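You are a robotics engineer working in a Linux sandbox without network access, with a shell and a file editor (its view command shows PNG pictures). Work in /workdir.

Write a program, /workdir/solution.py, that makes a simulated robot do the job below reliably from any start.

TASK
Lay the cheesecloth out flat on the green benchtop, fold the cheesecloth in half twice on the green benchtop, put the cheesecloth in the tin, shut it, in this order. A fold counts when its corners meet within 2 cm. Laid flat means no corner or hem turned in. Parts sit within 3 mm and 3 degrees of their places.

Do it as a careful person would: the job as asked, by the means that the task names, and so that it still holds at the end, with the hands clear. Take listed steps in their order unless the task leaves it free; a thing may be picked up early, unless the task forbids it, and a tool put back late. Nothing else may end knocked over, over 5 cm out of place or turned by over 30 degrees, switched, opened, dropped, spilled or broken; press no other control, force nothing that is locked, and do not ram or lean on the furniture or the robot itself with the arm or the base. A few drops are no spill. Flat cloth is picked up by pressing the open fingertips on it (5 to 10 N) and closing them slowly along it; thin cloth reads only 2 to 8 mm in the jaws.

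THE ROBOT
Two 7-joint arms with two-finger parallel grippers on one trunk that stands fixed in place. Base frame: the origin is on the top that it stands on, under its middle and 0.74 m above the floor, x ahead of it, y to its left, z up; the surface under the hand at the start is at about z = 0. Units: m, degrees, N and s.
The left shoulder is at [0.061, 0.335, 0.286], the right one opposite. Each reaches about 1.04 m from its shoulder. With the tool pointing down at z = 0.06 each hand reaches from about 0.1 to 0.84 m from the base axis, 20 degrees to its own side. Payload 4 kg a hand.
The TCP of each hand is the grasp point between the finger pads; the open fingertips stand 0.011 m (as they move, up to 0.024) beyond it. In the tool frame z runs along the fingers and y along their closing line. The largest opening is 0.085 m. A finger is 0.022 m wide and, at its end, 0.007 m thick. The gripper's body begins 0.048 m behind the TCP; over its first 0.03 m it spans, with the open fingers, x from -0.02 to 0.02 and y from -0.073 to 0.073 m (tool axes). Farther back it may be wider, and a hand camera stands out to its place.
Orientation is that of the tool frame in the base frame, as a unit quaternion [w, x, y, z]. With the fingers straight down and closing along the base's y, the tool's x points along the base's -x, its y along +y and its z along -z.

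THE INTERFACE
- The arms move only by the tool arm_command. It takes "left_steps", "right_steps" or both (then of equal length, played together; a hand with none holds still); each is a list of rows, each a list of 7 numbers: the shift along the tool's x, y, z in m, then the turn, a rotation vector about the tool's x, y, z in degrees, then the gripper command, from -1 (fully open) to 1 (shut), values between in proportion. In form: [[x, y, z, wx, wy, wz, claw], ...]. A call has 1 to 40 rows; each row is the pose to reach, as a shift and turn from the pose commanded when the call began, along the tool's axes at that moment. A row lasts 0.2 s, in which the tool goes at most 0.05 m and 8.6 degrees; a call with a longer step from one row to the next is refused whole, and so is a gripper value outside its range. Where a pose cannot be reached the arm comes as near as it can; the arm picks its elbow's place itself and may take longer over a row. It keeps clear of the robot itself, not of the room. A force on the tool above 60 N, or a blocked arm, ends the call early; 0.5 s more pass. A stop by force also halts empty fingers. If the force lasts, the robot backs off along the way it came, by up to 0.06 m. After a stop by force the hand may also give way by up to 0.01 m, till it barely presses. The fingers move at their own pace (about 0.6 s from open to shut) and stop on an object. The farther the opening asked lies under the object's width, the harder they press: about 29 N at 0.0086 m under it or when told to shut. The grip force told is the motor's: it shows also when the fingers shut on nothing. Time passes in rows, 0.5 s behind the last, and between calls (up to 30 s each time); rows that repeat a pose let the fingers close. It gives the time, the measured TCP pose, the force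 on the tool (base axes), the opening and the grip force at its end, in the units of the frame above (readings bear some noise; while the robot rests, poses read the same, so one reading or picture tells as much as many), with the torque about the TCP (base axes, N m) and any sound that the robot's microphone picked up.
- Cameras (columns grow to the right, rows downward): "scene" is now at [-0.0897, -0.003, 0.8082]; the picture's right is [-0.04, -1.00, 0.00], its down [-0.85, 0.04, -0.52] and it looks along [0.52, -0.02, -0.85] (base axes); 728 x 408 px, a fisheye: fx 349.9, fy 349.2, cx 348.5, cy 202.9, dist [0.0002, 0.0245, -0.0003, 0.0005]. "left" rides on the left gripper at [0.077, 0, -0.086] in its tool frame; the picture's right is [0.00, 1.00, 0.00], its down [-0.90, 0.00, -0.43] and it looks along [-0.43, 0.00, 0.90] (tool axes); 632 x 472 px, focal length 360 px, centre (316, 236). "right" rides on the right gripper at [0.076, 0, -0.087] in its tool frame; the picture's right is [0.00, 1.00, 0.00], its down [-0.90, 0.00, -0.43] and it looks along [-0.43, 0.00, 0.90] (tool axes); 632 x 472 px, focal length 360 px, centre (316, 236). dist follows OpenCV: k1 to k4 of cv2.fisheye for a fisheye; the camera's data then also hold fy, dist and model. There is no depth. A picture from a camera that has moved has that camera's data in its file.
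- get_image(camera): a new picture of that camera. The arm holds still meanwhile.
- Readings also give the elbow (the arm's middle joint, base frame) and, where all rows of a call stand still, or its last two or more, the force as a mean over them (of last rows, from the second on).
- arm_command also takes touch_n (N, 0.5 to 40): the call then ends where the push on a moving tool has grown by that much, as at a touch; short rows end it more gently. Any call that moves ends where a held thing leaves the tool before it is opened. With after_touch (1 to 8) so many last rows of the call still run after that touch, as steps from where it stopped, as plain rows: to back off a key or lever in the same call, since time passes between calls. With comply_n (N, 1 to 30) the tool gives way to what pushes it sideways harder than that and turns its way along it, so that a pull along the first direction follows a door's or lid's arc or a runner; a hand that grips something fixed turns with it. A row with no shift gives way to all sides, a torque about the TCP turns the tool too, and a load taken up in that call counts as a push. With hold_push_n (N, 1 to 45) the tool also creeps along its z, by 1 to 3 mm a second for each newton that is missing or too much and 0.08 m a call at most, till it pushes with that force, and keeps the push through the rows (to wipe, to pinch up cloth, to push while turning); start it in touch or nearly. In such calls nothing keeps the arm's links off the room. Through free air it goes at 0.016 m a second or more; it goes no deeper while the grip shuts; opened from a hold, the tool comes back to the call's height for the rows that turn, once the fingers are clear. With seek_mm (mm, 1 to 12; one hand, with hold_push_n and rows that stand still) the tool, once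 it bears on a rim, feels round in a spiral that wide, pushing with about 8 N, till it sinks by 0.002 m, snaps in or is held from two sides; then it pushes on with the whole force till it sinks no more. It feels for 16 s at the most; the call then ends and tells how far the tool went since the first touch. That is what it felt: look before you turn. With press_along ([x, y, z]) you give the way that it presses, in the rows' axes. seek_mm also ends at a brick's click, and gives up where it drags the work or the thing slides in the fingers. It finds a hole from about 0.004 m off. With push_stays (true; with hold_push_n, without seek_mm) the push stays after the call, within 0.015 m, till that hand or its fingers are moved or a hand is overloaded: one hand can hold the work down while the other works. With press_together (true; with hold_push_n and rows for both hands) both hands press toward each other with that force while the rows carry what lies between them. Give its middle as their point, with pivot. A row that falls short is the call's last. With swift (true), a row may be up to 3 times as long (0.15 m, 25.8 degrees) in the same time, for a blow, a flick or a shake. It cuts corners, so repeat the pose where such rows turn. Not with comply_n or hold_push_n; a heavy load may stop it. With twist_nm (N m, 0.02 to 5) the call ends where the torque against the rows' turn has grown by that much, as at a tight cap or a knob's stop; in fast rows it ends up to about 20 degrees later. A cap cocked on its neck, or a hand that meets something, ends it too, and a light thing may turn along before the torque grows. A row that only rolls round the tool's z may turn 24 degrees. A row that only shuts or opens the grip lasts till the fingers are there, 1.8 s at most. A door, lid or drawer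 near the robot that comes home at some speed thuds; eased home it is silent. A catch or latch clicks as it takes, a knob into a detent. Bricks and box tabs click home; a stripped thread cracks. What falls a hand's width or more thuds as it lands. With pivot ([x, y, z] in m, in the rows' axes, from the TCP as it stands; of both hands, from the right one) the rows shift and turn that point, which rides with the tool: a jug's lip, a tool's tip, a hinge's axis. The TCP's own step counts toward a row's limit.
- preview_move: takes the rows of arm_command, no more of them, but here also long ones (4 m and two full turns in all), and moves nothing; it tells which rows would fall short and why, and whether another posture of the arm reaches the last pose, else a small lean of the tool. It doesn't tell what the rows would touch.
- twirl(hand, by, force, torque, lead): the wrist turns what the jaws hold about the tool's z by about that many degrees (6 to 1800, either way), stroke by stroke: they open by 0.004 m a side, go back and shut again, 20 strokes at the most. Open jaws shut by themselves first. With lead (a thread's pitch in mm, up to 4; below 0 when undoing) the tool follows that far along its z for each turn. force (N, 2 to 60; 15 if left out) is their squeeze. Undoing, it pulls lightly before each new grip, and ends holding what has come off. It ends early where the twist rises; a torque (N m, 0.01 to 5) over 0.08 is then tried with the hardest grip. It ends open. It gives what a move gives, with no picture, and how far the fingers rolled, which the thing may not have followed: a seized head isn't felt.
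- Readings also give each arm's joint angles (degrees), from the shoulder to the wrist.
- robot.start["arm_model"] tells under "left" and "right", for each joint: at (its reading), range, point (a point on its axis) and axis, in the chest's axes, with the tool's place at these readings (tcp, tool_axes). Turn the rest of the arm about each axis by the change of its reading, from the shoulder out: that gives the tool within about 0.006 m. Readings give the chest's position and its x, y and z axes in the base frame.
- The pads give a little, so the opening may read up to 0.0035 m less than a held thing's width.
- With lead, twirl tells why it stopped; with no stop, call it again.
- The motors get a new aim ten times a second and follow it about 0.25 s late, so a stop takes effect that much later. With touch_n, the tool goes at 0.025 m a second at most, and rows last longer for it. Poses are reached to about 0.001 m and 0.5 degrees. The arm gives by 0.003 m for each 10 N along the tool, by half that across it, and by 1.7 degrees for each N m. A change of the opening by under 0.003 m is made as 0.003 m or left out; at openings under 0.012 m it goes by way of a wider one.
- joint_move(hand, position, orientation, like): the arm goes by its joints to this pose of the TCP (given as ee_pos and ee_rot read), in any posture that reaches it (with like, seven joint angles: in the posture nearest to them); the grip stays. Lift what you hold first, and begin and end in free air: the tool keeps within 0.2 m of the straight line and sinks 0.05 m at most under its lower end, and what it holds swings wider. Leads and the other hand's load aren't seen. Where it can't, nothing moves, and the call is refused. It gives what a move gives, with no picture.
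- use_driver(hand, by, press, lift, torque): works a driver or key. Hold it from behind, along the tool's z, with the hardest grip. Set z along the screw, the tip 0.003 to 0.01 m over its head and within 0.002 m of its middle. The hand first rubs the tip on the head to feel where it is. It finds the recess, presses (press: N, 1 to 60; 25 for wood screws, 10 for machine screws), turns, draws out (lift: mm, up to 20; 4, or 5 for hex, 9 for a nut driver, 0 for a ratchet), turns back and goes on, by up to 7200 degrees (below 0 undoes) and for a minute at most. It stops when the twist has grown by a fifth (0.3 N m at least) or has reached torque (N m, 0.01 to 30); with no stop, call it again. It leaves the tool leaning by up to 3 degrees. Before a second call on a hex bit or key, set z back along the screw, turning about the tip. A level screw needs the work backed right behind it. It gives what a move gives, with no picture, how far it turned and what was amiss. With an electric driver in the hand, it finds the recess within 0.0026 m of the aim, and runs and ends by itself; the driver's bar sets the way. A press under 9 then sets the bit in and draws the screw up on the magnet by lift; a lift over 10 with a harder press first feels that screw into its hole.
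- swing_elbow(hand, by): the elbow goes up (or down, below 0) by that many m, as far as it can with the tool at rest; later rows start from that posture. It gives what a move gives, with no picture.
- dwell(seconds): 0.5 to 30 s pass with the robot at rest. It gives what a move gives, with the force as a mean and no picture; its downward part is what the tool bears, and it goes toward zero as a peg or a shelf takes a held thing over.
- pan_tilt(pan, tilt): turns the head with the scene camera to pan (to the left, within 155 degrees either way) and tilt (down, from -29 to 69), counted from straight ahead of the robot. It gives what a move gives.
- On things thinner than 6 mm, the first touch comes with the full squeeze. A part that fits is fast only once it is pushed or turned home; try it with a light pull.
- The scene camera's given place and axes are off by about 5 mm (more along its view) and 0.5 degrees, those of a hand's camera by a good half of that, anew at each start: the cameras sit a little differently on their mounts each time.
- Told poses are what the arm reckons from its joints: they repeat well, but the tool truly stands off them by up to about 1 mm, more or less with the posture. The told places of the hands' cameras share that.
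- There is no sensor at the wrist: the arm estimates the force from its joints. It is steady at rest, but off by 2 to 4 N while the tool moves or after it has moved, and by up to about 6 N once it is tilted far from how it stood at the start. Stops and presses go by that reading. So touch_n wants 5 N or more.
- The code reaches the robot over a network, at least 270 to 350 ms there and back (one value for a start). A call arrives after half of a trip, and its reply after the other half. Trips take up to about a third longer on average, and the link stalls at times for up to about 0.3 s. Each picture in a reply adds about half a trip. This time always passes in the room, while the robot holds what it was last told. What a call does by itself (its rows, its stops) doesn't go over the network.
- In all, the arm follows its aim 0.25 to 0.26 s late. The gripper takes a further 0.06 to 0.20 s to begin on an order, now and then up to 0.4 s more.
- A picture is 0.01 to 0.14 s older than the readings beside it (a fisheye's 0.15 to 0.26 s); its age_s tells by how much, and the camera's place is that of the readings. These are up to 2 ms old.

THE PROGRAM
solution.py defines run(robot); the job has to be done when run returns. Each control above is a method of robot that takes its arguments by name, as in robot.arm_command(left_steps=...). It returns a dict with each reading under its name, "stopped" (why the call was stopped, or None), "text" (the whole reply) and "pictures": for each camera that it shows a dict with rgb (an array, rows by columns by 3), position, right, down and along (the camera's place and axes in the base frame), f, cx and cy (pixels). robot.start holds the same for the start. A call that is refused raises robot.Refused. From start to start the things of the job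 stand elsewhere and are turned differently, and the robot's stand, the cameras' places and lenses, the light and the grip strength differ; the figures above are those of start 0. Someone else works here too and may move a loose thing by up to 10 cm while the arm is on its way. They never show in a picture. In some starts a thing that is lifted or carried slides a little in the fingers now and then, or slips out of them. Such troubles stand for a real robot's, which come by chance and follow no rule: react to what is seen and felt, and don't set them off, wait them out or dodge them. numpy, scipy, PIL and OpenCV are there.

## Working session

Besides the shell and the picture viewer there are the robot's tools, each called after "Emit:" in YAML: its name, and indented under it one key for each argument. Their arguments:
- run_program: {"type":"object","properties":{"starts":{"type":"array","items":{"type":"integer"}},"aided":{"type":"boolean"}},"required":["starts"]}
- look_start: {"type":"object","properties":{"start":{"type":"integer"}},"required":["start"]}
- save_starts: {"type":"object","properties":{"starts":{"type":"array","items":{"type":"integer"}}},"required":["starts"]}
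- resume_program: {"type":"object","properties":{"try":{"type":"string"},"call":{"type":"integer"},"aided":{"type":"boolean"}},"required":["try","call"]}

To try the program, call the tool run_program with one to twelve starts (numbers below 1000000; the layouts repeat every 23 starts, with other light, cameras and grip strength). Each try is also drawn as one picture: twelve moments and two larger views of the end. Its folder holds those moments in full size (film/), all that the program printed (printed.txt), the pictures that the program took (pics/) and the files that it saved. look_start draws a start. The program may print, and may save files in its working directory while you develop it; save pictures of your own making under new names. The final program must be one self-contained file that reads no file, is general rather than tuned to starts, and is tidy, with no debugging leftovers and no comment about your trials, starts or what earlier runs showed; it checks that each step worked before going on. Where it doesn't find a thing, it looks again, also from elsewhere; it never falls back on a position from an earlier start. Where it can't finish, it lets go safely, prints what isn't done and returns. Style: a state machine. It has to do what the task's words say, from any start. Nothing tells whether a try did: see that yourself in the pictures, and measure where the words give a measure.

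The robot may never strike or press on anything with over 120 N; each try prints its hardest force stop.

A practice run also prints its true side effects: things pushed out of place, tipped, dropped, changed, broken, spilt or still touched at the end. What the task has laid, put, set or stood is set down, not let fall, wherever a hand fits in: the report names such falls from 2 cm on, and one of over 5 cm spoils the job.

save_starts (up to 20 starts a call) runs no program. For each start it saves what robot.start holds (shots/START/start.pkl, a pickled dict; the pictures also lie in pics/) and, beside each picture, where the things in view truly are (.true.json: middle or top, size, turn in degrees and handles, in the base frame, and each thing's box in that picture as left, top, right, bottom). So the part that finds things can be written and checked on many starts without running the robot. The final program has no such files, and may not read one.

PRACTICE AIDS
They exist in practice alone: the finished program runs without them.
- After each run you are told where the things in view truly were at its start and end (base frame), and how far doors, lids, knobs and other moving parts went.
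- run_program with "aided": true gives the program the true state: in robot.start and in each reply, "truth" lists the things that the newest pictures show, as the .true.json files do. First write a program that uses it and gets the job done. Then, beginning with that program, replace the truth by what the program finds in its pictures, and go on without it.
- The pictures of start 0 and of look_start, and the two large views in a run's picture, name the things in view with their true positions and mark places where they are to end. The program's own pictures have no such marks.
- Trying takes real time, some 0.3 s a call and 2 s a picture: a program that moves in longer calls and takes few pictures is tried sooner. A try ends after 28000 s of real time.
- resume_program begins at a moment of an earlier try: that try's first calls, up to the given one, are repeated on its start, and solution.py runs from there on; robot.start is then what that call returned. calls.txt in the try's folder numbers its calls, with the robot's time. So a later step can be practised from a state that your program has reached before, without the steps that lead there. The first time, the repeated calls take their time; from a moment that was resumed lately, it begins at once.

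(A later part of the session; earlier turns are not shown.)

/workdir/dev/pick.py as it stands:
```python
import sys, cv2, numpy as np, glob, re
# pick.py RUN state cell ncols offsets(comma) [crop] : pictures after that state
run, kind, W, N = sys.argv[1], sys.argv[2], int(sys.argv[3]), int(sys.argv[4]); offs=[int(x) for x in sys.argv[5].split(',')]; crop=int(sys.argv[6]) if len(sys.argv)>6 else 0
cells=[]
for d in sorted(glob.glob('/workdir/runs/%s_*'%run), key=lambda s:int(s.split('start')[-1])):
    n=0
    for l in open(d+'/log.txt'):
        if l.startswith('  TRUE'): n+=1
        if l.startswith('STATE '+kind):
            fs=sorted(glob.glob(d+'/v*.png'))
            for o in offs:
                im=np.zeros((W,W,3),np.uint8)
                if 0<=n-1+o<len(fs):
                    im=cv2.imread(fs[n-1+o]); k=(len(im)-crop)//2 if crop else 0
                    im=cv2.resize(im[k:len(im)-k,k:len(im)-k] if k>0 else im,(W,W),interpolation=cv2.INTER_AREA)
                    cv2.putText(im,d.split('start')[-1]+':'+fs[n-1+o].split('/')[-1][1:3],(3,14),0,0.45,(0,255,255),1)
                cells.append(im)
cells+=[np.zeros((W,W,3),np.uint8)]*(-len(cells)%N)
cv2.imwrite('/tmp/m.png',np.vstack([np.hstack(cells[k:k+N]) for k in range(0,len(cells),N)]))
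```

```bash
cd /workdir; python3 dev/f2.py 087 | sed 's/held/\theld/' ; python3 dev/pick.py 087 fold_again 190 8 0,1 400; grep -h -B12 "60 N\|above" runs/087_start14/log.txt | cut -c1-250 | head -30
```

```text
087_1 []
087_12 []
087_13 []
087_13 ['PRINT Stopped, as enough. Not done: fold it again, put it in the tin, shut the tin.']
087_14 []
087_14 ['PRINT Stopped, as enough. Not done: fold it again, put it in the tin, shut the tin.']
087_15 []
087_16 []
087_16 []
087_17 []
087_17 []
087_18 []
087_19 []
087_19 l o4.1 slid -5/19 	held -90,50,z9 -51,4,z6 -> -49,71,z7 10,-9,z6 K101/101 c739
087_19 []
087_20 []
087_21 []
087_21 []
087_22 []
```

View /tmp/m.png

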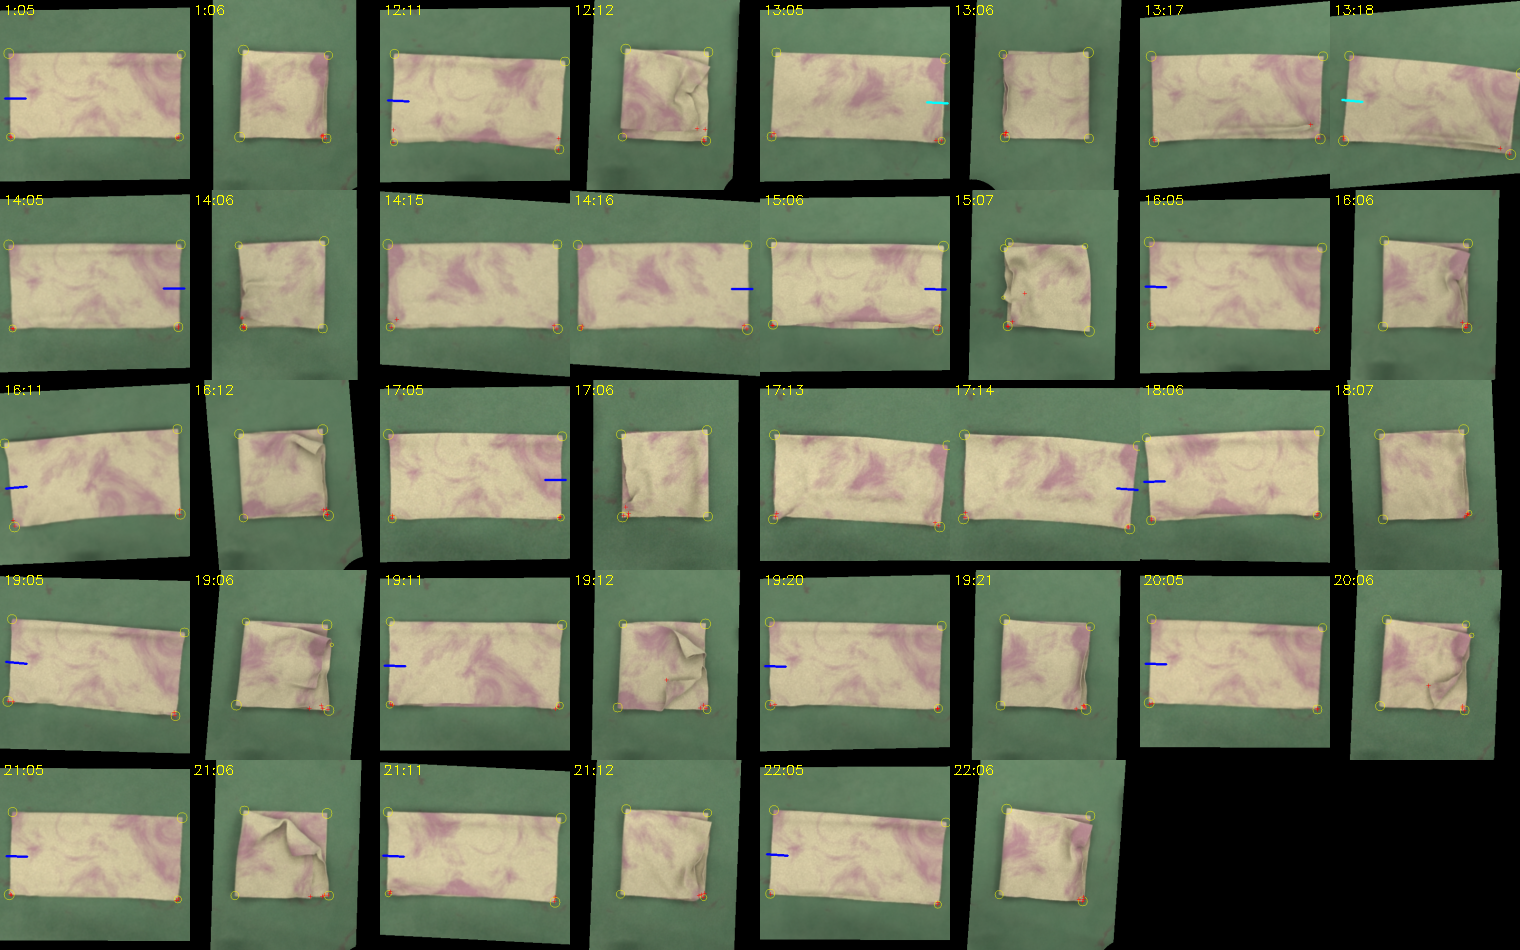

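```bash
cd /workdir; wc -l src/*.py; cat src/1_base.py
```

```text
  441 src/1_base.py
  480 src/2_see.py
  380 src/3_plan.py
  485 src/4_job.py
 1786 total
"""Lay the cheesecloth flat, fold it in half twice, put it in the tin and shut the tin.

The job is a state machine (class Job). Every state looks, acts, looks again and names the
next state from what it saw. Lengths are in metres and angles in degrees, in the base frame.
"""
import itertools
import math
import re
from collections import Counter
from contextlib import suppress
from dataclasses import dataclass, replace

import cv2
import numpy as np
from scipy.optimize import least_squares
from scipy.spatial.transform import Rotation

# The things
CLOTH = 0.35
TIN, TIN_RIM, TIN_FLOOR = 0.244, 0.045, 0.004
LID, LID_PLATE, LID_PLUG = 0.248, 0.011, 0.008
KNOB = 0.036

# The robot
HANDS = ("left", "right")
SIDE = {"left": 1.0, "right": -1.0}
SHOULDER = {hand: np.array([0.06, 0.33 * SIDE[hand], 0.286]) for hand in HANDS}
UPPER_ARM, FOREARM, HAND_LENGTH = 0.421, 0.314, 0.333
FINGERTIP = 0.024
WIDE = 0.085
CAMERA_MOUNT = np.array([0.077, 0.0, -0.086])
CAMERA_LEAN = 12.5
FINGER_ROW = 0.595
# Balls that cover a hand (tool axes, from the fingertips) and the fixed posts: x, y, z, radius
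HAND_BALLS = np.array([[0, 0.04, -0.08, 0.03], [0, -0.04, -0.08, 0.03], [0, 0, -0.14, 0.045],
                       [0.08, 0, -0.115, 0.03], [0, 0, -0.23, 0.05], [0, 0, -0.33, 0.055]])
POST_BALLS = np.array([[-0.11 * z, 0, z, 0.06] for z in np.arange(0, 0.7, 0.04)]
                      + [[*SHOULDER[hand][:2], z, 0.055] for hand in HANDS for z in np.arange(0, 0.33, 0.04)])


class Setback(Exception):
    """A step did not go as planned; the job looks again and carries on."""


class Lost(Setback):
    """A thing is not where it was last seen."""


class Stuck(Exception):
    """The job cannot be finished."""


# ---------------------------------------------------------------- plane geometry

def length(v):
    return float(np.linalg.norm(v))


def unit(v):
    return np.asarray(v, float) / (length(v) + 1e-12)


def heading(v):
    return math.degrees(math.atan2(v[1], v[0]))


def direction(angle):
    return np.array([math.cos(math.radians(angle)), math.sin(math.radians(angle))])


def leftward(v):
    return np.array([-v[1], v[0]])


def wrap(angle, period=360.0):
    return (angle + period / 2) % period - period / 2


def ramp(value, good, bad):
    """0 at or beyond the good value, 1 at the bad one, and more past it."""
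    return max(0.0, (value - good) / (bad - good))


def square(centre, yaw, size):
    return np.array([centre + direction(yaw + 45 + 90 * k) * size / math.sqrt(2) for k in range(4)])


def sides(polygon):
    return zip(polygon, np.roll(polygon, -1, axis=0))


def depth_inside(polygon, points):
    """How far the points lie inside a convex anticlockwise polygon; below 0 outside it."""
    return np.min([(np.asarray(points) - a) @ leftward(unit(b - a)) for a, b in sides(polygon)], axis=0)


def clearance(first, second):
    """The gap between two convex anticlockwise polygons; below 0 where they overlap."""
    return max(-((other - a) @ leftward(unit(b - a))).max()
               for one, other in ((first, second), (second, first)) for a, b in sides(one))


def anticlockwise(polygon):
    polygon = np.asarray(polygon, float)
    return polygon if cv2.contourArea(polygon.astype(np.float32), True) > 0 else polygon[::-1]


def bounding_rectangle(points):
    return anticlockwise(cv2.boxPoints(cv2.minAreaRect((np.asarray(points) * 1000).astype(np.float32))) / 1000)


@dataclass
class Box:
    """The tin or the lid: a square, with the height and the slope of its top."""
    centre: np.ndarray
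    yaw: float
    size: float
    z: float
    slope: tuple = (0.0, 0.0)

    def outline(self, margin=0.0):
        return square(self.centre, self.yaw, self.size + 2 * margin)

    def tilt(self):
        return math.degrees(math.atan(length(self.slope)))


# ---------------------------------------------------------------- poses and reach

@dataclass
class Pose:
    """Where the shut fingertips are, how the hand is turned, and how wide it is open.

    The fingers close across yaw and the camera looks toward it. The wrist leans toward
    the lean vector, by its length in degrees.
    """
    xy: np.ndarray
    z: float
    yaw: float
    gap: float
    lean: tuple = (0.0, 0.0)

    def but(self, **changes):
        return replace(self, **changes)

    def shifted(self, by, **changes):
        return replace(self, xy=self.xy + by, **changes)

    def axes(self):
        cos, sin = direction(self.yaw)
        tip_over = cv2.Rodrigues(np.radians([-self.lean[1], self.lean[0], 0.0]))[0]
        return tip_over @ np.array([[-cos, -sin, 0], [-sin, cos, 0], [0, 0, -1]])

    def tip(self):
        return np.array([*self.xy, self.z])

    def tcp(self):
        return self.tip() - FINGERTIP * self.axes()[:, 2]

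    def wrist(self):
        return self.tip() - HAND_LENGTH * self.axes()[:, 2]

    def balls(self):
        return np.column_stack([self.tip() + HAND_BALLS[:, :3] @ self.axes().T, HAND_BALLS[:, 3]])


def retreat(gap):
    """How far the fingertips draw back as they open."""
    return 0.013 * (gap / WIDE) ** 2.3


def between(start, end, share, pivot=None):
    """The pose at that share of the way: on a line, or on an arc round the pivot."""
    def mix(a, b):
        return np.asarray(a, float) * (1 - share) + np.asarray(b, float) * share
    xy = mix(start.xy, end.xy)
    if pivot is not None:
        a, b = start.xy - pivot, end.xy - pivot
        xy = pivot + mix(length(a), length(b)) * direction(mix(heading(a), heading(b)))
    return Pose(xy, float(mix(start.z, end.z)), float(mix(start.yaw, end.yaw)), end.gap, mix(start.lean, end.lean))


def easiest_yaw(hand, xy):
    """The yaw that puts the last joint in the middle of its range."""
    return heading(xy - SHOULDER[hand][:2]) - 180


def yaw_choices(hand, xy, yaw, period):
    """All yaws within the last joint's range that equal this one up to the period."""
    middle = easiest_yaw(hand, xy)
    first = middle - 170 + (yaw - middle + 170) % period
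    return list(np.arange(first, middle + 170, period))


def elbow_of(hand, wrist):
    """Where the elbow is when it stands as high as it can."""
    reach = wrist - SHOULDER[hand]
    span, radius = length(reach), length(reach[:2])
    cos = (UPPER_ARM ** 2 + span ** 2 - FOREARM ** 2) / (2 * UPPER_ARM * span)
    pitch = math.atan2(reach[2], radius) + math.acos(max(-1.0, min(1.0, cos)))
    return SHOULDER[hand] + UPPER_ARM * np.array([*(unit(reach[:2]) * math.cos(pitch)), math.sin(pitch)])


def angle_between(first, second):
    return math.degrees(math.acos(np.clip(unit(first) @ unit(second), -1, 1)))


def plain_posture(hand, pose):
    """The joint angles for a pose with the elbow up and the arm in one upright plane."""
    wrist = pose.wrist()
    elbow, out = elbow_of(hand, wrist), unit(wrist[:2] - SHOULDER[hand][:2])
    upper = elbow - SHOULDER[hand]
    return [-SIDE[hand] * heading(out), heading((upper[2], upper[:2] @ out)), 0.0, angle_between(upper, wrist - elbow),
            0.0, angle_between(wrist - elbow, pose.tip() - wrist), SIDE[hand] * float(easiest_yaw(hand, wrist[:2]) - pose.yaw)]


def limb_balls(*joints):
    return np.array([[*point, 0.05] for a, b in zip(joints, joints[1:]) for point in np.linspace(a, b, 10)])


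def ball_gap(first, second):
    apart = np.linalg.norm(first[:, None, :3] - second[None, :, :3], axis=2)
    return float((apart - first[:, None, 3] - second[None, :, 3]).min())


def strain(hand, pose):
    """How hard a pose is for the arm: 0 is easy, and over 1 is out of reach."""
    wrist = pose.wrist()
    reach = wrist - SHOULDER[hand]
    bend = angle_between(wrist - elbow_of(hand, wrist), pose.tip() - wrist)
    roll = abs(pose.yaw - easiest_yaw(hand, wrist[:2]))
    return max(ramp(length(reach), 0.275, 0.25), ramp(length(reach), 0.68, 0.725), ramp(length(reach[:2]), 0.22, 0.12),
               ramp(bend, 104, 115), ramp(roll, 135, 166), ramp(ball_gap(pose.balls(), POST_BALLS), 0.055, 0.02))


def arm_balls(hand, pose):
    return np.vstack([pose.balls(), limb_balls(SHOULDER[hand], elbow_of(hand, pose.wrist()), pose.wrist())])


def crowding(first, second):
    """How near the balls of two arms come to each other: 0 is well apart, and over 1 too near."""
    return ramp(ball_gap(first, second), 0.08, 0.035)


def total(costs):
    """The cost of several demands together; without end where one of them cannot be met."""
    return sum(cost ** 2 for cost in costs) if max(costs) < 1 else math.inf


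def eased(hand, pose, level_fingers=True):
    """The pose, leaned as far as helps the arm, and its cost. Level fingers keep equal height."""
    best = strain(hand, pose), pose
    way = direction(pose.yaw) if level_fingers else unit(pose.xy - SHOULDER[hand][:2])
    for angle in (5, -5, 10, -10, 15, -15, 20, -20):
        if best[0] <= abs(angle) * 0.015:
            break
        leaned = pose.but(lean=np.add(pose.lean, way * angle))
        cost = strain(hand, leaned) + abs(angle) * 0.015
        if cost < best[0]:
            best = cost, leaned
    return best


def eased_together(poses, stiffness):
    """The poses of one hand or both, leaned with level fingers as far as helps the arms, and the cost of it all.

    The stiffness is the cost of a degree of lean.
    """
    choices = []
    for hand, pose in poses.items():
        leaned = [(angle, pose.but(lean=np.add(pose.lean, direction(pose.yaw) * angle))) for angle in range(-24, 25, 6)]
        rated = [(strain(hand, each) + abs(angle) * stiffness, each) for angle, each in leaned]
        choices.append([(cost, arm_balls(hand, each), each) for cost, each in rated if cost < 1])
    options = []
    for choice in itertools.product(*choices):
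        costs, balls, leaned = zip(*choice)
        options.append((total([*costs, *(crowding(*pair) for pair in itertools.combinations(balls, 2))]), dict(zip(poses, leaned))))
    return min(options, key=lambda option: option[0], default=(math.inf, poses))


def easiest(hand, pose, period, level_fingers=True):
    """The eased pose with the best of the yaws that equal this one up to the period, and its cost."""
    return min((eased(hand, pose.but(yaw=yaw), level_fingers) for yaw in yaw_choices(hand, pose.xy, pose.yaw, period)),
               key=lambda option: option[0])


def viewpoint(hand, target, height, yaw=0.0, period=30.0):
    """The easiest pose from which the hand's camera looks straight down on the target, and its cost."""
    options = []
    for choice, lower in itertools.product(yaw_choices(hand, target, yaw, period), (0.0, 0.05, 0.1)):
        pose = Pose(np.zeros(2), 0.0, choice, WIDE, direction(choice) * CAMERA_LEAN)
        camera = pose.tcp() + pose.axes() @ CAMERA_MOUNT
        pose = pose.but(xy=target - camera[:2], z=height - lower - camera[2])
        options.append((strain(hand, pose) + 6 * lower + abs(choice - easiest_yaw(hand, target)) / 1000, pose))
    return min(options, key=lambda option: option[0])


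def rest_pose(hand, swing=25):
    """Out of the way: swung to its own side by that angle."""
    xy = SHOULDER[hand][:2] + 0.38 * direction(swing * SIDE[hand])
    return Pose(xy, 0.22, easiest_yaw(hand, xy) - 0.6 * swing * SIDE[hand], WIDE)


# ---------------------------------------------------------------- motion

@dataclass
class Leg:
    """One stretch of a move: where the hands go, how far a row takes them, and its fewest rows."""
    poses: dict
    step: float = 0.04
    rows: int = 1
    arc: bool = False


class Arms:
    """Moves the hands and keeps their newest readings."""

    def __init__(self, robot):
        self.robot = robot
        self.gap = {hand: WIDE for hand in HANDS}
        self.take(robot.start)

    def take(self, reading):
        self.reading = reading
        self.pose = {hand: self.measured(hand) for hand in HANDS}

    def frame(self, hand):
        w, x, y, z = self.reading[hand + "_ee_rot"]
        return np.array(self.reading[hand + "_ee_pos"]), Rotation.from_quat([x, y, z, w]).as_matrix()

    def measured(self, hand):
        tcp, axes = self.frame(hand)
        tip = tcp + FINGERTIP * axes[:, 2]
        lean = unit(-axes[:2, 2]) * math.degrees(math.acos(min(1.0, -axes[2, 2])))
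        upright = cv2.Rodrigues(np.radians([lean[1], -lean[0], 0.0]))[0] @ axes
        expected = easiest_yaw(hand, tip[:2]) - SIDE[hand] * self.reading[hand + "_joint angles"][6]
        yaw = expected + wrap(heading(-upright[:2, 0]) - expected)
        return Pose(tip[:2], tip[2], yaw, self.gap[hand], lean)

    def opening(self, hand):
        return self.reading[hand + "_opening"]

    def balls(self, hand):
        pose = self.pose[hand]
        return np.vstack([pose.balls(), limb_balls(SHOULDER[hand], self.reading[hand + "_elbow"], pose.wrist())])

    def all(self, hands=HANDS, **changes):
        return {hand: self.pose[hand].but(**changes) for hand in hands}

    def send(self, path, **options):
        """Play up to 40 rows of poses in one call; returns why it stopped, if it did."""
        steps = {}
        for hand in path[0]:
            tcp, axes = self.frame(hand)
            steps[hand + "_steps"] = [
                [*map(float, axes.T @ (row[hand].tcp() - tcp)),
                 *map(float, Rotation.from_matrix(axes.T @ row[hand].axes()).as_rotvec(degrees=True)),
                 1 - 2 * min(row[hand].gap, WIDE) / WIDE] for row in path]
        reading = self.robot.arm_command(**steps, **options)
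        last = re.search(r"row (\d+)", reading["stopped"] or "")
        done = min(int(last.group(1)), len(path)) if last else len(path)
        self.gap.update({hand: pose.gap for hand, pose in path[done - 1].items()})
        self.take(reading)
        return done, reading["stopped"]

    def rows(self, legs):
        """The legs cut into rows, each with the number of its leg."""
        now = {hand: self.pose[hand] for leg in legs for hand in leg.poses}
        path = []
        for number, leg in enumerate(legs):
            goal = {**now, **leg.poses}
            pivot = {hand: SHOULDER[hand][:2] if leg.arc else None for hand in now}
            count = leg.rows
            for hand in leg.poses:
                way = [between(now[hand], goal[hand], k / 6, pivot[hand]).tcp() for k in range(7)]
                turn = abs(goal[hand].yaw - now[hand].yaw) + length(np.subtract(goal[hand].lean, now[hand].lean))
                far = 6 * np.linalg.norm(np.diff(way, axis=0), axis=1).max()
                count = max(count, math.ceil(far / leg.step - 0.05), math.ceil(turn / 8))
            path += [(number, {hand: between(now[hand], goal[hand], k / count, pivot[hand]) for hand in now})
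                     for k in range(1, count + 1)]
            now = goal
        return path

    def move(self, *legs, touch=None, watch=False, within=0.02):
        """Follow the legs. Returns False where a touch, or with watch a lost load, ended it early."""
        legs = [leg if isinstance(leg, Leg) else Leg(leg) for leg in legs]
        goal = {hand: pose for leg in legs for hand, pose in leg.poses.items()}
        path, hitches = self.rows(legs), 0
        while path:
            done, stopped = self.send([row for _, row in path[:40]], **({"touch_n": touch} if touch else {}))
            lost = bool(stopped) and "left the tool" in stopped
            if stopped and (watch if lost else touch):
                return False
            hitches += bool(stopped)
            if hitches > 3 or (stopped and not lost):
                raise Setback("a move was stopped: " + stopped)
            number, row = path[done - 1]
            path = path[done:]
            if stopped or (path and any(length(row[hand].tip() - self.pose[hand].tip()) > 0.004 for hand in row)):
                hitches += not stopped
                legs = legs[path[0][0] if path else number:]
                path = self.rows(legs)
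        for hand, pose in goal.items():
            if not self.reached(hand, pose, within):
                raise Setback(f"the {hand} hand fell short of its pose")
        return True

    def reached(self, hand, pose, within=0.02):
        return length(pose.tip() - self.pose[hand].tip()) < within and abs(pose.yaw - self.pose[hand].yaw) < 10

    def twisted(self, hand):
        """Whether the arm has strayed from its plain posture, where joints run into their stops."""
        plain = plain_posture(hand, self.pose[hand])
        return abs(self.reading[hand + "_joint angles"][0] - plain[0]) > 30

    def go_by_joints(self, hand, pose):
        x, y, z, w = map(float, Rotation.from_matrix(pose.axes()).as_quat())
        self.take(self.robot.joint_move(hand=hand, position=list(map(float, pose.tcp())), orientation=[w, x, y, z],
                                        like=plain_posture(hand, pose)))

    def travel(self, poses, height=0.13):
        """Go up, across and down to these poses. An arm that is twisted or held up goes by its joints."""
        up = {hand: self.pose[hand].but(z=max(self.pose[hand].z, height)) for hand in poses}
        over = {hand: pose.but(z=max(pose.z, height)) for hand, pose in poses.items()}
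        direct = {hand: pose for hand, pose in over.items() if not self.twisted(hand)}
        if not all(self.reached(hand, pose, 0.005) for hand, pose in over.items()):
            with suppress(Setback):
                self.move(up, Leg({**up, **direct}, step=0.045, arc=True))
        for hand in list(poses) * 2:
            if self.twisted(hand) or not self.reached(hand, over[hand]):
                with suppress(self.robot.Refused):
                    self.go_by_joints(hand, over[hand])
        for hand, pose in over.items():
            if not self.reached(hand, pose, 0.05):
                raise Setback(f"the {hand} arm found no way to its pose")
        if any(pose.z < height or pose.gap != self.gap[hand] for hand, pose in poses.items()):
            self.move(Leg(poses, rows=2), within=0.05)

    def lift(self, hands, by):
        """Straight up; this also takes the give of a press out of the arms."""
        self.move({hand: self.pose[hand].but(z=self.pose[hand].z + by) for hand in hands}, within=1.0)
```

```bash
cd /workdir; cat src/2_see.py
```

```text
# ---------------------------------------------------------------- pictures

def disc(radius):
    size = 2 * int(round(radius)) + 1
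    return cv2.getStructuringElement(cv2.MORPH_ELLIPSE, (size, size))


def morph(mask, operation, radius):
    return cv2.morphologyEx(mask.astype(np.uint8), operation, disc(radius)).astype(bool)


def largest_contour(mask):
    contours = cv2.findContours(mask.astype(np.uint8), cv2.RETR_EXTERNAL, cv2.CHAIN_APPROX_NONE)[0]
    return max(contours, key=cv2.contourArea)[:, 0] if contours else None


class Colours:
    """What each pixel shows, from its log(G/R), log(G/B) and log(R) relative to the benchtop's."""

    def __init__(self, values, valid):
        self.values, self.valid = values, valid
        self.not_red, self.not_blue, self.light = np.moveaxis(values, -1, 0)
        bright = self.light > 0.62
        self.green = valid & ~bright & (self.not_red > -0.15) & (self.not_blue > -0.14)
        self.blue = valid & ~self.green & (self.not_blue - 0.6 * self.not_red < -0.11) & (self.not_red > -0.34)
        self.warm = valid & ~self.blue & (bright | (self.not_red < -0.17))
        self.pale = self.warm & (self.light > 0.25)


class Grid:
    """A square raster on a level plane."""

    def __init__(self, centre, reach, step):
        self.step, self.origin = step, np.asarray(centre) - reach
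        ticks = np.arange(0, 2 * reach, step)
        self.points = np.stack(np.meshgrid(ticks, ticks), axis=-1) + self.origin

    def world(self, cells):
        return self.origin + np.asarray(cells, float) * self.step

    def cells(self, points):
        return np.round((np.asarray(points) - self.origin) / self.step).astype(np.int32)

    def fill(self, polygon):
        mask = np.zeros(self.points.shape[:2], np.uint8)
        return cv2.fillPoly(mask, [self.cells(polygon)], 1).astype(bool)


class View:
    """One picture, with its camera's pose and the parts of the robot that may hide things."""

    def __init__(self, picture, bench_colour, robot_balls, on_hand):
        self.lens, self.robot_balls = picture, robot_balls
        self.told_position = np.array(picture["position"], float)
        self.told_axes = np.array([picture[name] for name in ("right", "down", "along")], float).T
        self.correct(np.zeros(6))
        red, green, blue = np.moveaxis(np.log(cv2.GaussianBlur(np.float32(picture["rgb"]), (0, 0), 0.7) + 3), -1, 0)
        values = np.stack([green - red, green - blue, red], axis=-1)
        valid = np.ones(red.shape, bool)
        if on_hand:
            valid[int(FINGER_ROW * len(valid)):] = False
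        self.bench_colour = self.find_bench_colour(values[valid][::5], bench_colour)
        self.colours = Colours(np.float32(values - self.bench_colour), valid)

    @staticmethod
    def find_bench_colour(samples, known):
        if known is None:
            lit = samples[samples[:, 2] > math.log(35)]
            greenness = lit[:, 0] + lit[:, 1]
            known = np.median(lit[greenness >= np.percentile(greenness, 90)], axis=0)
        alike = np.abs(samples[:, :2] - known[:2]).max(axis=1) < 0.07
        return np.median(samples[alike], axis=0) if alike.mean() > 0.05 else known

    def correct(self, error):
        """Allow for the way that the camera sits on its mount: a shift and a turn in its own axes."""
        self.position = self.told_position + self.told_axes @ error[:3]
        self.axes = self.told_axes @ Rotation.from_rotvec(error[3:]).as_matrix()

    def pixels(self, points, z):
        lens = self.lens
        x, y, depth = np.moveaxis((np.insert(points, 2, z, axis=-1) - self.position) @ self.axes, -1, 0)
        if lens.get("model") == "fisheye":
            radius = np.hypot(x, y) + 1e-9
            angle = np.arctan2(radius, depth)
            scale = angle * (1 + sum(k * angle ** (2 * n + 2) for n, k in enumerate(lens["dist"]))) / radius
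        else:
            scale = 1 / np.maximum(depth, 1e-3)
        return np.stack([lens["cx"] + lens["f"] * x * scale, lens["cy"] + lens.get("fy", lens["f"]) * y * scale], -1)

    def on_plane(self, pixels, z, slope=(0.0, 0.0), through=(0.0, 0.0)):
        """Where the rays of a hand camera's pixels meet a plane."""
        lens = self.lens
        rays = np.insert((pixels - [lens["cx"], lens["cy"]]) / lens["f"], 2, 1.0, axis=-1) @ self.axes.T
        normal = np.array([-slope[0], -slope[1], 1.0])
        reach = (np.array([*through, z]) - self.position) @ normal / (rays @ normal)
        return self.position[:2] + rays[..., :2] * reach[..., None]

    def shadow(self, point, z):
        """Where the line of sight through a point meets the level z, and how much it magnifies."""
        scale = (self.position[2] - z) / (self.position[2] - point[2])
        return self.position[:2] + (point[:2] - self.position[:2]) * scale, scale

    def cover(self, box, margin):
        """The part of the benchtop that a box hides."""
        base = box.outline(margin)
        top = [self.shadow(np.array([*corner, box.z]), 0.0)[0] for corner in base]
        return cv2.convexHull(np.vstack([base, top]).astype(np.float32))[:, 0]

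    def sample(self, points, z):
        where = self.pixels(points, z).astype(np.float32)
        valid = cv2.remap(self.colours.valid.astype(np.float32), where, None, cv2.INTER_LINEAR) > 0.99
        return Colours(cv2.remap(self.colours.values, where, None, cv2.INTER_LINEAR), valid)

    def from_above(self, grid, z):
        """The picture as seen from straight above, without what the robot hides."""
        seen = self.sample(grid.points, z)
        hidden = np.zeros(seen.valid.shape, np.uint8)
        for ball in self.robot_balls[self.robot_balls[:, 2] < self.position[2] - 0.12]:
            centre, scale = self.shadow(ball, z)
            radius = (1.15 * ball[3] + 0.005) * scale / grid.step
            cv2.circle(hidden, tuple(map(int, grid.cells(centre))), int(radius), 1, -1)
        return Colours(seen.values, seen.valid & (hidden == 0))


def mount_error(views, boxes):
    """How a hand camera sits on its mount, found by matching the benchtop between its pictures."""
    grid = Grid(np.mean([view.position[:2] for view in views], axis=0), 0.42, 0.0015)
    patch, play = 24, 9
    marks, usable = [], []
    for view in views:
        seen = view.from_above(grid, 0.0)
        bench = morph(morph(seen.green, cv2.MORPH_CLOSE, 7), cv2.MORPH_ERODE, 4) & seen.valid
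        for box in boxes:
            bench &= ~grid.fill(view.cover(box, 0.02))
        usable.append(cv2.erode(bench.astype(np.uint8), np.ones((2 * patch + 1,) * 2, np.uint8), borderValue=0))
        stains = cv2.GaussianBlur(np.ascontiguousarray(seen.not_red), (0, 0), 1.0)
        marks.append(stains - cv2.GaussianBlur(stains, (0, 0), 8))
    matches = []
    for i, j in itertools.combinations(range(len(views)), 2):
        pairs, edge = [], patch + play
        for row, column in itertools.product(range(edge, len(grid.points) - edge, 16), repeat=2):
            if usable[i][row, column] and usable[j][row, column]:
                fit = cv2.matchTemplate(marks[j][row - edge:row + edge + 1, column - edge:column + edge + 1],
                                        marks[i][row - patch:row + patch + 1, column - patch:column + patch + 1],
                                        cv2.TM_CCOEFF_NORMED)
                _, best, _, (x, y) = cv2.minMaxLoc(fit)
                if best > 0.7 and 0 < x < 2 * play and 0 < y < 2 * play:
                    fine = [(a - b) / (2 * (a + b - 2 * best) - 1e-9)
                            for a, b in ((fit[y, x - 1], fit[y, x + 1]), (fit[y - 1, x], fit[y + 1, x]))]
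                    pairs.append([[column, row], [column + x - play + fine[0], row + y - play + fine[1]]])
        if pairs:
            places = grid.world(pairs)
            matches.append((i, j, views[i].pixels(places[:, 0], 0.0), views[j].pixels(places[:, 1], 0.0)))
    usual = np.array([0.003] * 3 + [0.005] * 3)

    def misfit(scaled):
        for view in views:
            view.correct(scaled * usual)
        apart = [(views[i].on_plane(a, 0.0) - views[j].on_plane(b, 0.0)).ravel() / 0.001 for i, j, a, b in matches]
        return np.concatenate(apart + [scaled])

    return least_squares(misfit, np.zeros(6), loss="soft_l1").x * usual


# ---------------------------------------------------------------- finding the bench, the tin and the lid

def find_bench(view):
    grid = Grid((0.3, 0.0), 1.1, 0.004)
    green = morph(view.from_above(grid, 0.0).green, cv2.MORPH_OPEN, 4)
    _, labels, stats, _ = cv2.connectedComponentsWithStats(green.astype(np.uint8))
    large = np.flatnonzero(stats[:, cv2.CC_STAT_AREA] * grid.step ** 2 > 0.01)
    cells = np.argwhere(np.isin(labels, large) & green)[:, ::-1]
    return bounding_rectangle(grid.world(cells)) if len(cells) * grid.step ** 2 > 0.2 else None


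def refine_bench(bench, views):
    """Move each side of the benchtop's outline onto the edge that the hand camera sees."""
    lines, across = [], np.arange(-0.04, 0.04, 0.001)
    for a, b in sides(bench):
        out, shares, offsets = -leftward(unit(b - a)), [], []
        along = np.linspace(0.03, 0.97, 120)
        for view in views:
            seen = view.sample((a + np.outer(along, b - a))[:, None] + across[:, None] * out, 0.0)
            floor = ~seen.green & ~seen.blue & ~seen.pale
            clean = seen.valid.all(axis=1) & seen.green[:, :8].all(axis=1) & (floor[:, -8:].mean(axis=1) > 0.7)
            shares += list(along[clean])
            offsets += list(across[0] + 0.001 * seen.green[clean].sum(axis=1))
        start = slope = 0.0
        if len(offsets) >= 15:
            start, slope = least_squares(lambda p: np.append(p[0] + p[1] * np.array(shares) - offsets, p[1] * 0.1),
                                         [np.median(offsets), 0.0], loss="cauchy", f_scale=0.002).x
        lines.append((a + start * out, b + (start + slope) * out))
    return np.array([crossing(lines[k - 1], lines[k]) for k in range(4)])


def crossing(first, second):
    (a, b), (c, d) = first, second
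    return a + (b - a) * np.linalg.solve(np.column_stack([b - a, c - d]), c - a)[0]


def search_box(view, is_lid, near, reach, z):
    """The best place for the lid or the tin within reach of a point, or None where nothing fits."""
    size = LID if is_lid else TIN
    grid = Grid(near, reach + 0.22, 0.004)
    seen = view.from_above(grid, z)
    own = seen.blue if is_lid else seen.pale
    inside = np.float32(own) - seen.green - (seen.pale if is_lid else seen.blue)
    outside = np.float32(seen.green) - own
    seen_at_all = np.float32(seen.valid)
    stamp, best = Grid((0.0, 0.0), 0.202, 0.004), (0.0, None)
    allowed = np.linalg.norm(grid.points - near, axis=-1) < reach
    for yaw in np.arange(0, 90, 5.0):
        body = np.float32(stamp.fill(square(np.zeros(2), yaw, size)))
        ring = stamp.fill(square(np.zeros(2), yaw, size + 0.04)) - body
        body, ring = body / body.sum(), ring / ring.sum()
        score = cv2.filter2D(inside, -1, body) + 0.6 * cv2.filter2D(outside, -1, ring)
        score /= 0.3 + 0.7 * cv2.filter2D(seen_at_all, -1, body)
        _, top, _, cell = cv2.minMaxLoc(score * allowed)
        if top > best[0]:
            best = top, Box(grid.world(cell), yaw, size, z)
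    return best[1] if best[0] > 0.75 else None


def fit_box(view, guess, is_lid):
    """Fit the rim of the tin, or the lid's plate with its height and slope, to a close picture."""
    colours = view.colours
    own = morph(colours.blue if is_lid else colours.valid & ~colours.green & ~colours.blue, cv2.MORPH_OPEN, 2)
    other = morph(colours.valid & ~own if is_lid else colours.green, cv2.MORPH_OPEN, 2)
    border = (own & morph(other, cv2.MORPH_DILATE, 1)) | (other & morph(own, cv2.MORPH_DILATE, 1))
    pixels = np.argwhere(border)[:, ::-1].astype(float)

    def box_of(p):
        return replace(guess, centre=p[:2], yaw=math.degrees(p[2]), z=p[3], slope=p[4:6])

    def local(p, chosen):
        box = box_of(p)
        places = view.on_plane(chosen, box.z, box.slope, box.centre) - box.centre
        ahead = direction(box.yaw)
        return np.column_stack([places @ way * math.hypot(1, way @ box.slope) for way in (ahead, leftward(ahead))])

    def misfit(p, chosen):
        freedom = np.array([0.02, 0.02, 0.02]) if is_lid else np.array([20.0, 20.0, 20.0])
        return np.append(np.abs(local(p, chosen)).max(axis=1) - guess.size / 2, (p[3:] - [guess.z, 0, 0]) * freedom)

    p = np.array([*guess.centre, math.radians(guess.yaw), guess.z, 0.0, 0.0])
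    for band in (0.03, 0.012, 0.004, 0.003):
        place = np.abs(local(p, pixels))
        chosen = pixels[(np.abs(place.max(axis=1) - guess.size / 2) < band) & (place.min(axis=1) < 0.105)]
        if len(chosen) < 150:
            return None
        p = least_squares(misfit, p, args=(chosen,), loss="soft_l1", f_scale=band / 5, x_scale="jac").x
    place = local(p, chosen)
    on_each_axis = [np.sum(np.abs(place[:, k]) > np.abs(place[:, 1 - k])) for k in (0, 1)]
    return box_of(p) if min(on_each_axis) > 60 else None


# ---------------------------------------------------------------- finding the cloth

@dataclass
class Tip:
    """A point of the cloth's outline that may be a corner."""
    xy: np.ndarray
    inward: float
    opening: float
    arc: float
    merit: float


class Cloth:
    """The cloth's silhouette in one picture."""

    def __init__(self, grid, seen, contour):
        self.grid, self.seen = grid, seen
        points = anticlockwise(grid.world(contour))
        self.mask = grid.fill(points)
        self.area = cv2.contourArea(points.astype(np.float32))
        self.centre = grid.points[self.mask].mean(axis=0)
        self.whole = not (morph(self.mask, cv2.MORPH_DILATE, 3) & ~seen.valid).any()
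        run = np.append(0, np.cumsum([length(b - a) for a, b in sides(points)]))
        even = np.arange(0, run[-1], 0.002)
        points = np.column_stack([np.interp(even, run[:-1], points[:, k], period=run[-1]) for k in (0, 1)])
        self.outline = (np.roll(points, 1, axis=0) + points + np.roll(points, -1, axis=0)) / 3
        self.girth = 0.002 * len(self.outline)

    def angles(self, span):
        """At each point of the outline, the heading of the stretch ahead and the inner angle."""
        ahead, behind = (np.roll(self.outline, shift, axis=0) - self.outline for shift in (-span, span))
        forward = np.degrees(np.arctan2(ahead[:, 1], ahead[:, 0]))
        return forward, (np.degrees(np.arctan2(behind[:, 1], behind[:, 0])) - forward) % 360

    def tips(self):
        """The points where the outline juts out; sharp right angles have the most merit."""
        (_, fine), (forward, middle), (_, coarse) = (self.angles(span) for span in (4, 12, 24))
        blend, found = (fine + middle) / 2, []
        for k in np.flatnonzero(middle < 150):
            if blend[k] <= blend.take(range(k - 8, k + 9), mode="wrap").min():
                merit = 1 - ramp(fine[k], 110, 175) - abs(middle[k] - 92) / 120 - abs(coarse[k] - 90) / 150
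                found.append(Tip(self.outline[k], forward[k] + middle[k] / 2, middle[k], 0.002 * k, merit))
        return sorted(found, key=lambda tip: -tip.merit)

    def corners(self):
        """The corners of the four-sided figure that fits the outline, from the hems next to them."""
        corners = bounding_rectangle(self.outline)
        for band, stretch in ((0.04, 1.0), (0.015, 1.0), (0.007, 0.13)):
            hems = []
            for a, b in sides(corners):
                ahead = unit(b - a)
                along, across = (self.outline - a) @ ahead, (self.outline - a) @ leftward(ahead)
                near = (np.abs(across) < band) & (along > 0.025) & (along < length(b - a) - 0.025)
                hems.append([self.line(near & (np.abs(along - end) < stretch), (a, b)) for end in (0, length(b - a))])
            corners = np.array([crossing(hems[k - 1][1], hems[k][0]) for k in range(4)])
        return corners

    def line(self, chosen, otherwise):
        if chosen.sum() < 15:
            return otherwise
        fit = cv2.fitLine(np.float32(self.outline[chosen] * 1000), cv2.DIST_L1, 0, 0.01, 0.01)[:, 0]
        return fit[2:] / 1000, fit[2:] / 1000 + fit[:2]

    def blunting(self, corners):
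        """How far each of these corners lies from the outline."""
        return np.array([np.linalg.norm(self.outline - corner, axis=1).min() for corner in corners])

    def waviness(self, corners):
        """How far the outline strays from the four-sided figure."""
        return float(np.abs(depth_inside(corners, self.outline)).max())

    def shaped(self, long_side, short_side):
        """The corners if the silhouette is a rectangle, but for turned corners, with sides in these ranges."""
        if not self.whole or self.area < 0.9 * long_side[0] * short_side[0]:
            return None
        try:
            corners = self.corners()
        except np.linalg.LinAlgError:
            return None
        lengths = np.array([length(b - a) for a, b in sides(corners)])
        lengths = lengths if lengths[::2].sum() > lengths[1::2].sum() else np.roll(lengths, 1)
        sized = all(low < side < high for side, (low, high) in zip(lengths, (long_side, short_side) * 2))
        skew = abs(length(corners[0] - corners[2]) - length(corners[1] - corners[3]))
        return corners if sized and skew < 0.03 and self.blunting(corners).max() < 0.045 else None

    def flaws(self, corners):
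        """Where the outline falls short of the rectangle: points on the rectangle, with the outward heading."""
        found = [(corner, heading(unit(corner - corners[k - 1]) + unit(corner - corners[(k + 1) % 4])))
                 for k, corner in enumerate(corners) if self.blunting(corners)[k] > 0.012]
        for a, b in sides(corners):
            hem = np.linspace(a + 0.04 * unit(b - a), b - 0.04 * unit(b - a), 30)
            missing = self.blunting(hem)
            if missing.max() > 0.011:
                found.append((hem[missing.argmax()], heading(b - a) - 90))
        return found

    def creases(self, margin):
        """Where the cloth shades itself, more than the margin inside its outline."""
        light = cv2.GaussianBlur(np.ascontiguousarray(self.seen.light), (0, 0), 1.2)
        shade = cv2.morphologyEx(light, cv2.MORPH_BLACKHAT, disc(10))
        return self.grid.points[(shade > 0.13) & morph(self.mask, cv2.MORPH_ERODE, margin / self.grid.step)]


def find_cloth(view, grid, bench, boxes, z=0.002):
    """The largest pale thing on the benchtop that is none of the boxes."""
    seen = view.from_above(grid, z)
    cell = 0.001 / grid.step
    free = morph(grid.fill(bench), cv2.MORPH_DILATE, 4 * cell) | (seen.light > 0.4)
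    free &= depth_inside(bench, grid.points) > -0.12
    for box in boxes:
        free &= ~grid.fill(view.cover(box, 0.005))
    core = morph(seen.pale & free, cv2.MORPH_OPEN, 2)
    near_core = morph(core, cv2.MORPH_CLOSE, 10 * cell) | morph(core, cv2.MORPH_DILATE, 2 * cell)
    contour = largest_contour(near_core & seen.warm & free & (grid.fill(bench) | seen.pale))
    if contour is None or cv2.contourArea(contour) * grid.step ** 2 < 0.003:
        return None
    return Cloth(grid, seen, contour)


def find_cloth_in_tin(view, tin):
    """The cloth on the tin's floor, which it is redder or yellower than."""
    grid = Grid(tin.centre, 0.19, 0.001)
    seen = view.from_above(grid, TIN_FLOOR + 0.005)
    floor = grid.fill(tin.outline(-0.008)) & seen.valid
    warmth = cv2.GaussianBlur(seen.not_blue - 1.2 * seen.not_red, (0, 0), 2)
    levels = np.uint8(np.clip(warmth[floor] * 400, 0, 255))
    low, high = np.percentile(levels, (10, 75))
    contour = largest_contour(morph(floor & (warmth * 400 > (low + high) / 2), cv2.MORPH_OPEN, 6))
    if high - low < 14 or contour is None or cv2.contourArea(contour) * grid.step ** 2 < 0.003:
        return None
    return Cloth(grid, seen, contour)


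class Eyes:
    """Takes the pictures and keeps track of the benchtop, the tin and the lid."""

    def __init__(self, robot, arms):
        self.robot, self.arms = robot, arms
        self.bench_colour, self.mount = {}, {}
        self.bench = self.tin = self.lid = self.hand = None

    def view(self, camera):
        picture = self.robot.get_image(camera=camera)["pictures"][camera]
        balls = np.vstack([POST_BALLS[POST_BALLS[:, 2] < 0.33], *map(self.arms.balls, HANDS)])
        view = View(picture, self.bench_colour.get(camera), balls, camera in HANDS)
        view.correct(self.mount.get(camera, np.zeros(6)))
        self.bench_colour.setdefault(camera, view.bench_colour)
        return view

    def overviews(self):
        """Scene pictures with the arms out of the way, from one direction of the head after another."""
        self.arms.travel({hand: rest_pose(hand, 65) for hand in HANDS})
        for pan, tilt in ((0, 62), (30, 55), (-30, 55), (0, 45)):
            self.arms.take(self.robot.pan_tilt(pan=pan, tilt=tilt))
            yield self.view("scene")

    def look_down(self, target, height, yaw=0.0, period=30.0, hand=None):
        """A picture from straight above the target, by the calibrated hand if that reaches."""
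        options = {each: viewpoint(each, target, height, yaw, period) for each in ([hand] if hand else HANDS)}
        hand = min(options, key=lambda each: options[each][0] - 0.7 * (each == self.hand))
        self.arms.travel({each: options[each][1] if each == hand else rest_pose(each) for each in HANDS})
        return self.view(hand)

    def survey(self):
        """Find the benchtop, the tin and the lid in the scene camera's pictures."""
        tin = lid = None
        for view in self.overviews():
            self.bench = find_bench(view) if self.bench is None else self.bench
            if self.bench is not None:
                tin = tin or search_box(view, False, self.bench.mean(axis=0), 0.65, TIN_RIM / 2)
                lid = lid or search_box(view, True, self.bench.mean(axis=0), 0.65, LID_PLATE)
            if lid and self.tin and clearance(lid.outline(), self.tin.outline()) < 0:
                tin = self.tin
            if tin and lid:
                self.tin, self.lid = replace(tin, z=TIN_RIM), lid
                return
        raise Setback("the benchtop, the tin or the lid is not to be seen")

    def calibrate(self):
        """Learn how the camera of the hand nearest to the tin sits, and where the benchtop ends."""
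        hand = self.hand = min(HANDS, key=lambda each: abs(length(self.tin.centre - SHOULDER[each][:2]) - 0.4))
        middle = np.array([0.38, 0.08 * SIDE[hand]])
        easy = easiest_yaw(hand, middle)
        views = [self.look_down(middle + shift, height, easy + turn, 360.0, hand) for shift, height, turn in (
            ((0.04, 0.0), 0.55, 85 * SIDE[hand]), ((-0.04, 0.0), 0.38, 0.0), ((0.0, 0.08 * SIDE[hand]), 0.5, -85 * SIDE[hand]))]
        self.mount[hand] = mount_error(views, [self.tin, self.lid])
        for view in views:
            view.correct(self.mount[hand])
        self.bench = refine_bench(self.bench, views)

    def measure(self, box, is_lid, hand):
        """The tin or the lid as a close picture shows it, and that picture."""
        for _ in range(3):
            view = self.look_down(box.centre, box.z + 0.42, box.yaw, 90.0, hand)
            found = search_box(view, is_lid, box.centre, 0.14, box.z)
            if found is None:
                break
            aimed, box = length(found.centre - box.centre) < 0.04, found
            fitted = fit_box(view, found, is_lid)
            if fitted and aimed:
                lies_flat = is_lid and abs(fitted.z - LID_PLATE) < 0.005 and fitted.tilt() < 1.5
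                return replace(fitted, z=LID_PLATE, slope=(0.0, 0.0)) if lies_flat else fitted, view
        raise Lost("the lid is not where it was" if is_lid else "the tin is not where it was")

    def boxes_moved(self, view):
        """Whether bare benchtop shows where the tin or the lid should be."""
        for box in (self.tin, self.lid):
            grid = Grid(box.centre, 0.18, 0.004)
            if view.from_above(grid, box.z).green[grid.fill(box.outline(-0.02))].mean() > 0.04:
                return True
        return False

    def cloth_in(self, view, centre, reach, step):
        return find_cloth(view, Grid(centre, reach, step), self.bench, [self.tin, self.lid])

    def search_cloth(self):
        """Where the scene camera sees the cloth on the benchtop, or None."""
        for view in self.overviews():
            cloth = self.cloth_in(view, self.bench.mean(axis=0), 0.75, 0.002)
            if cloth and cloth.area > 0.008:
                return cloth
        return None
```

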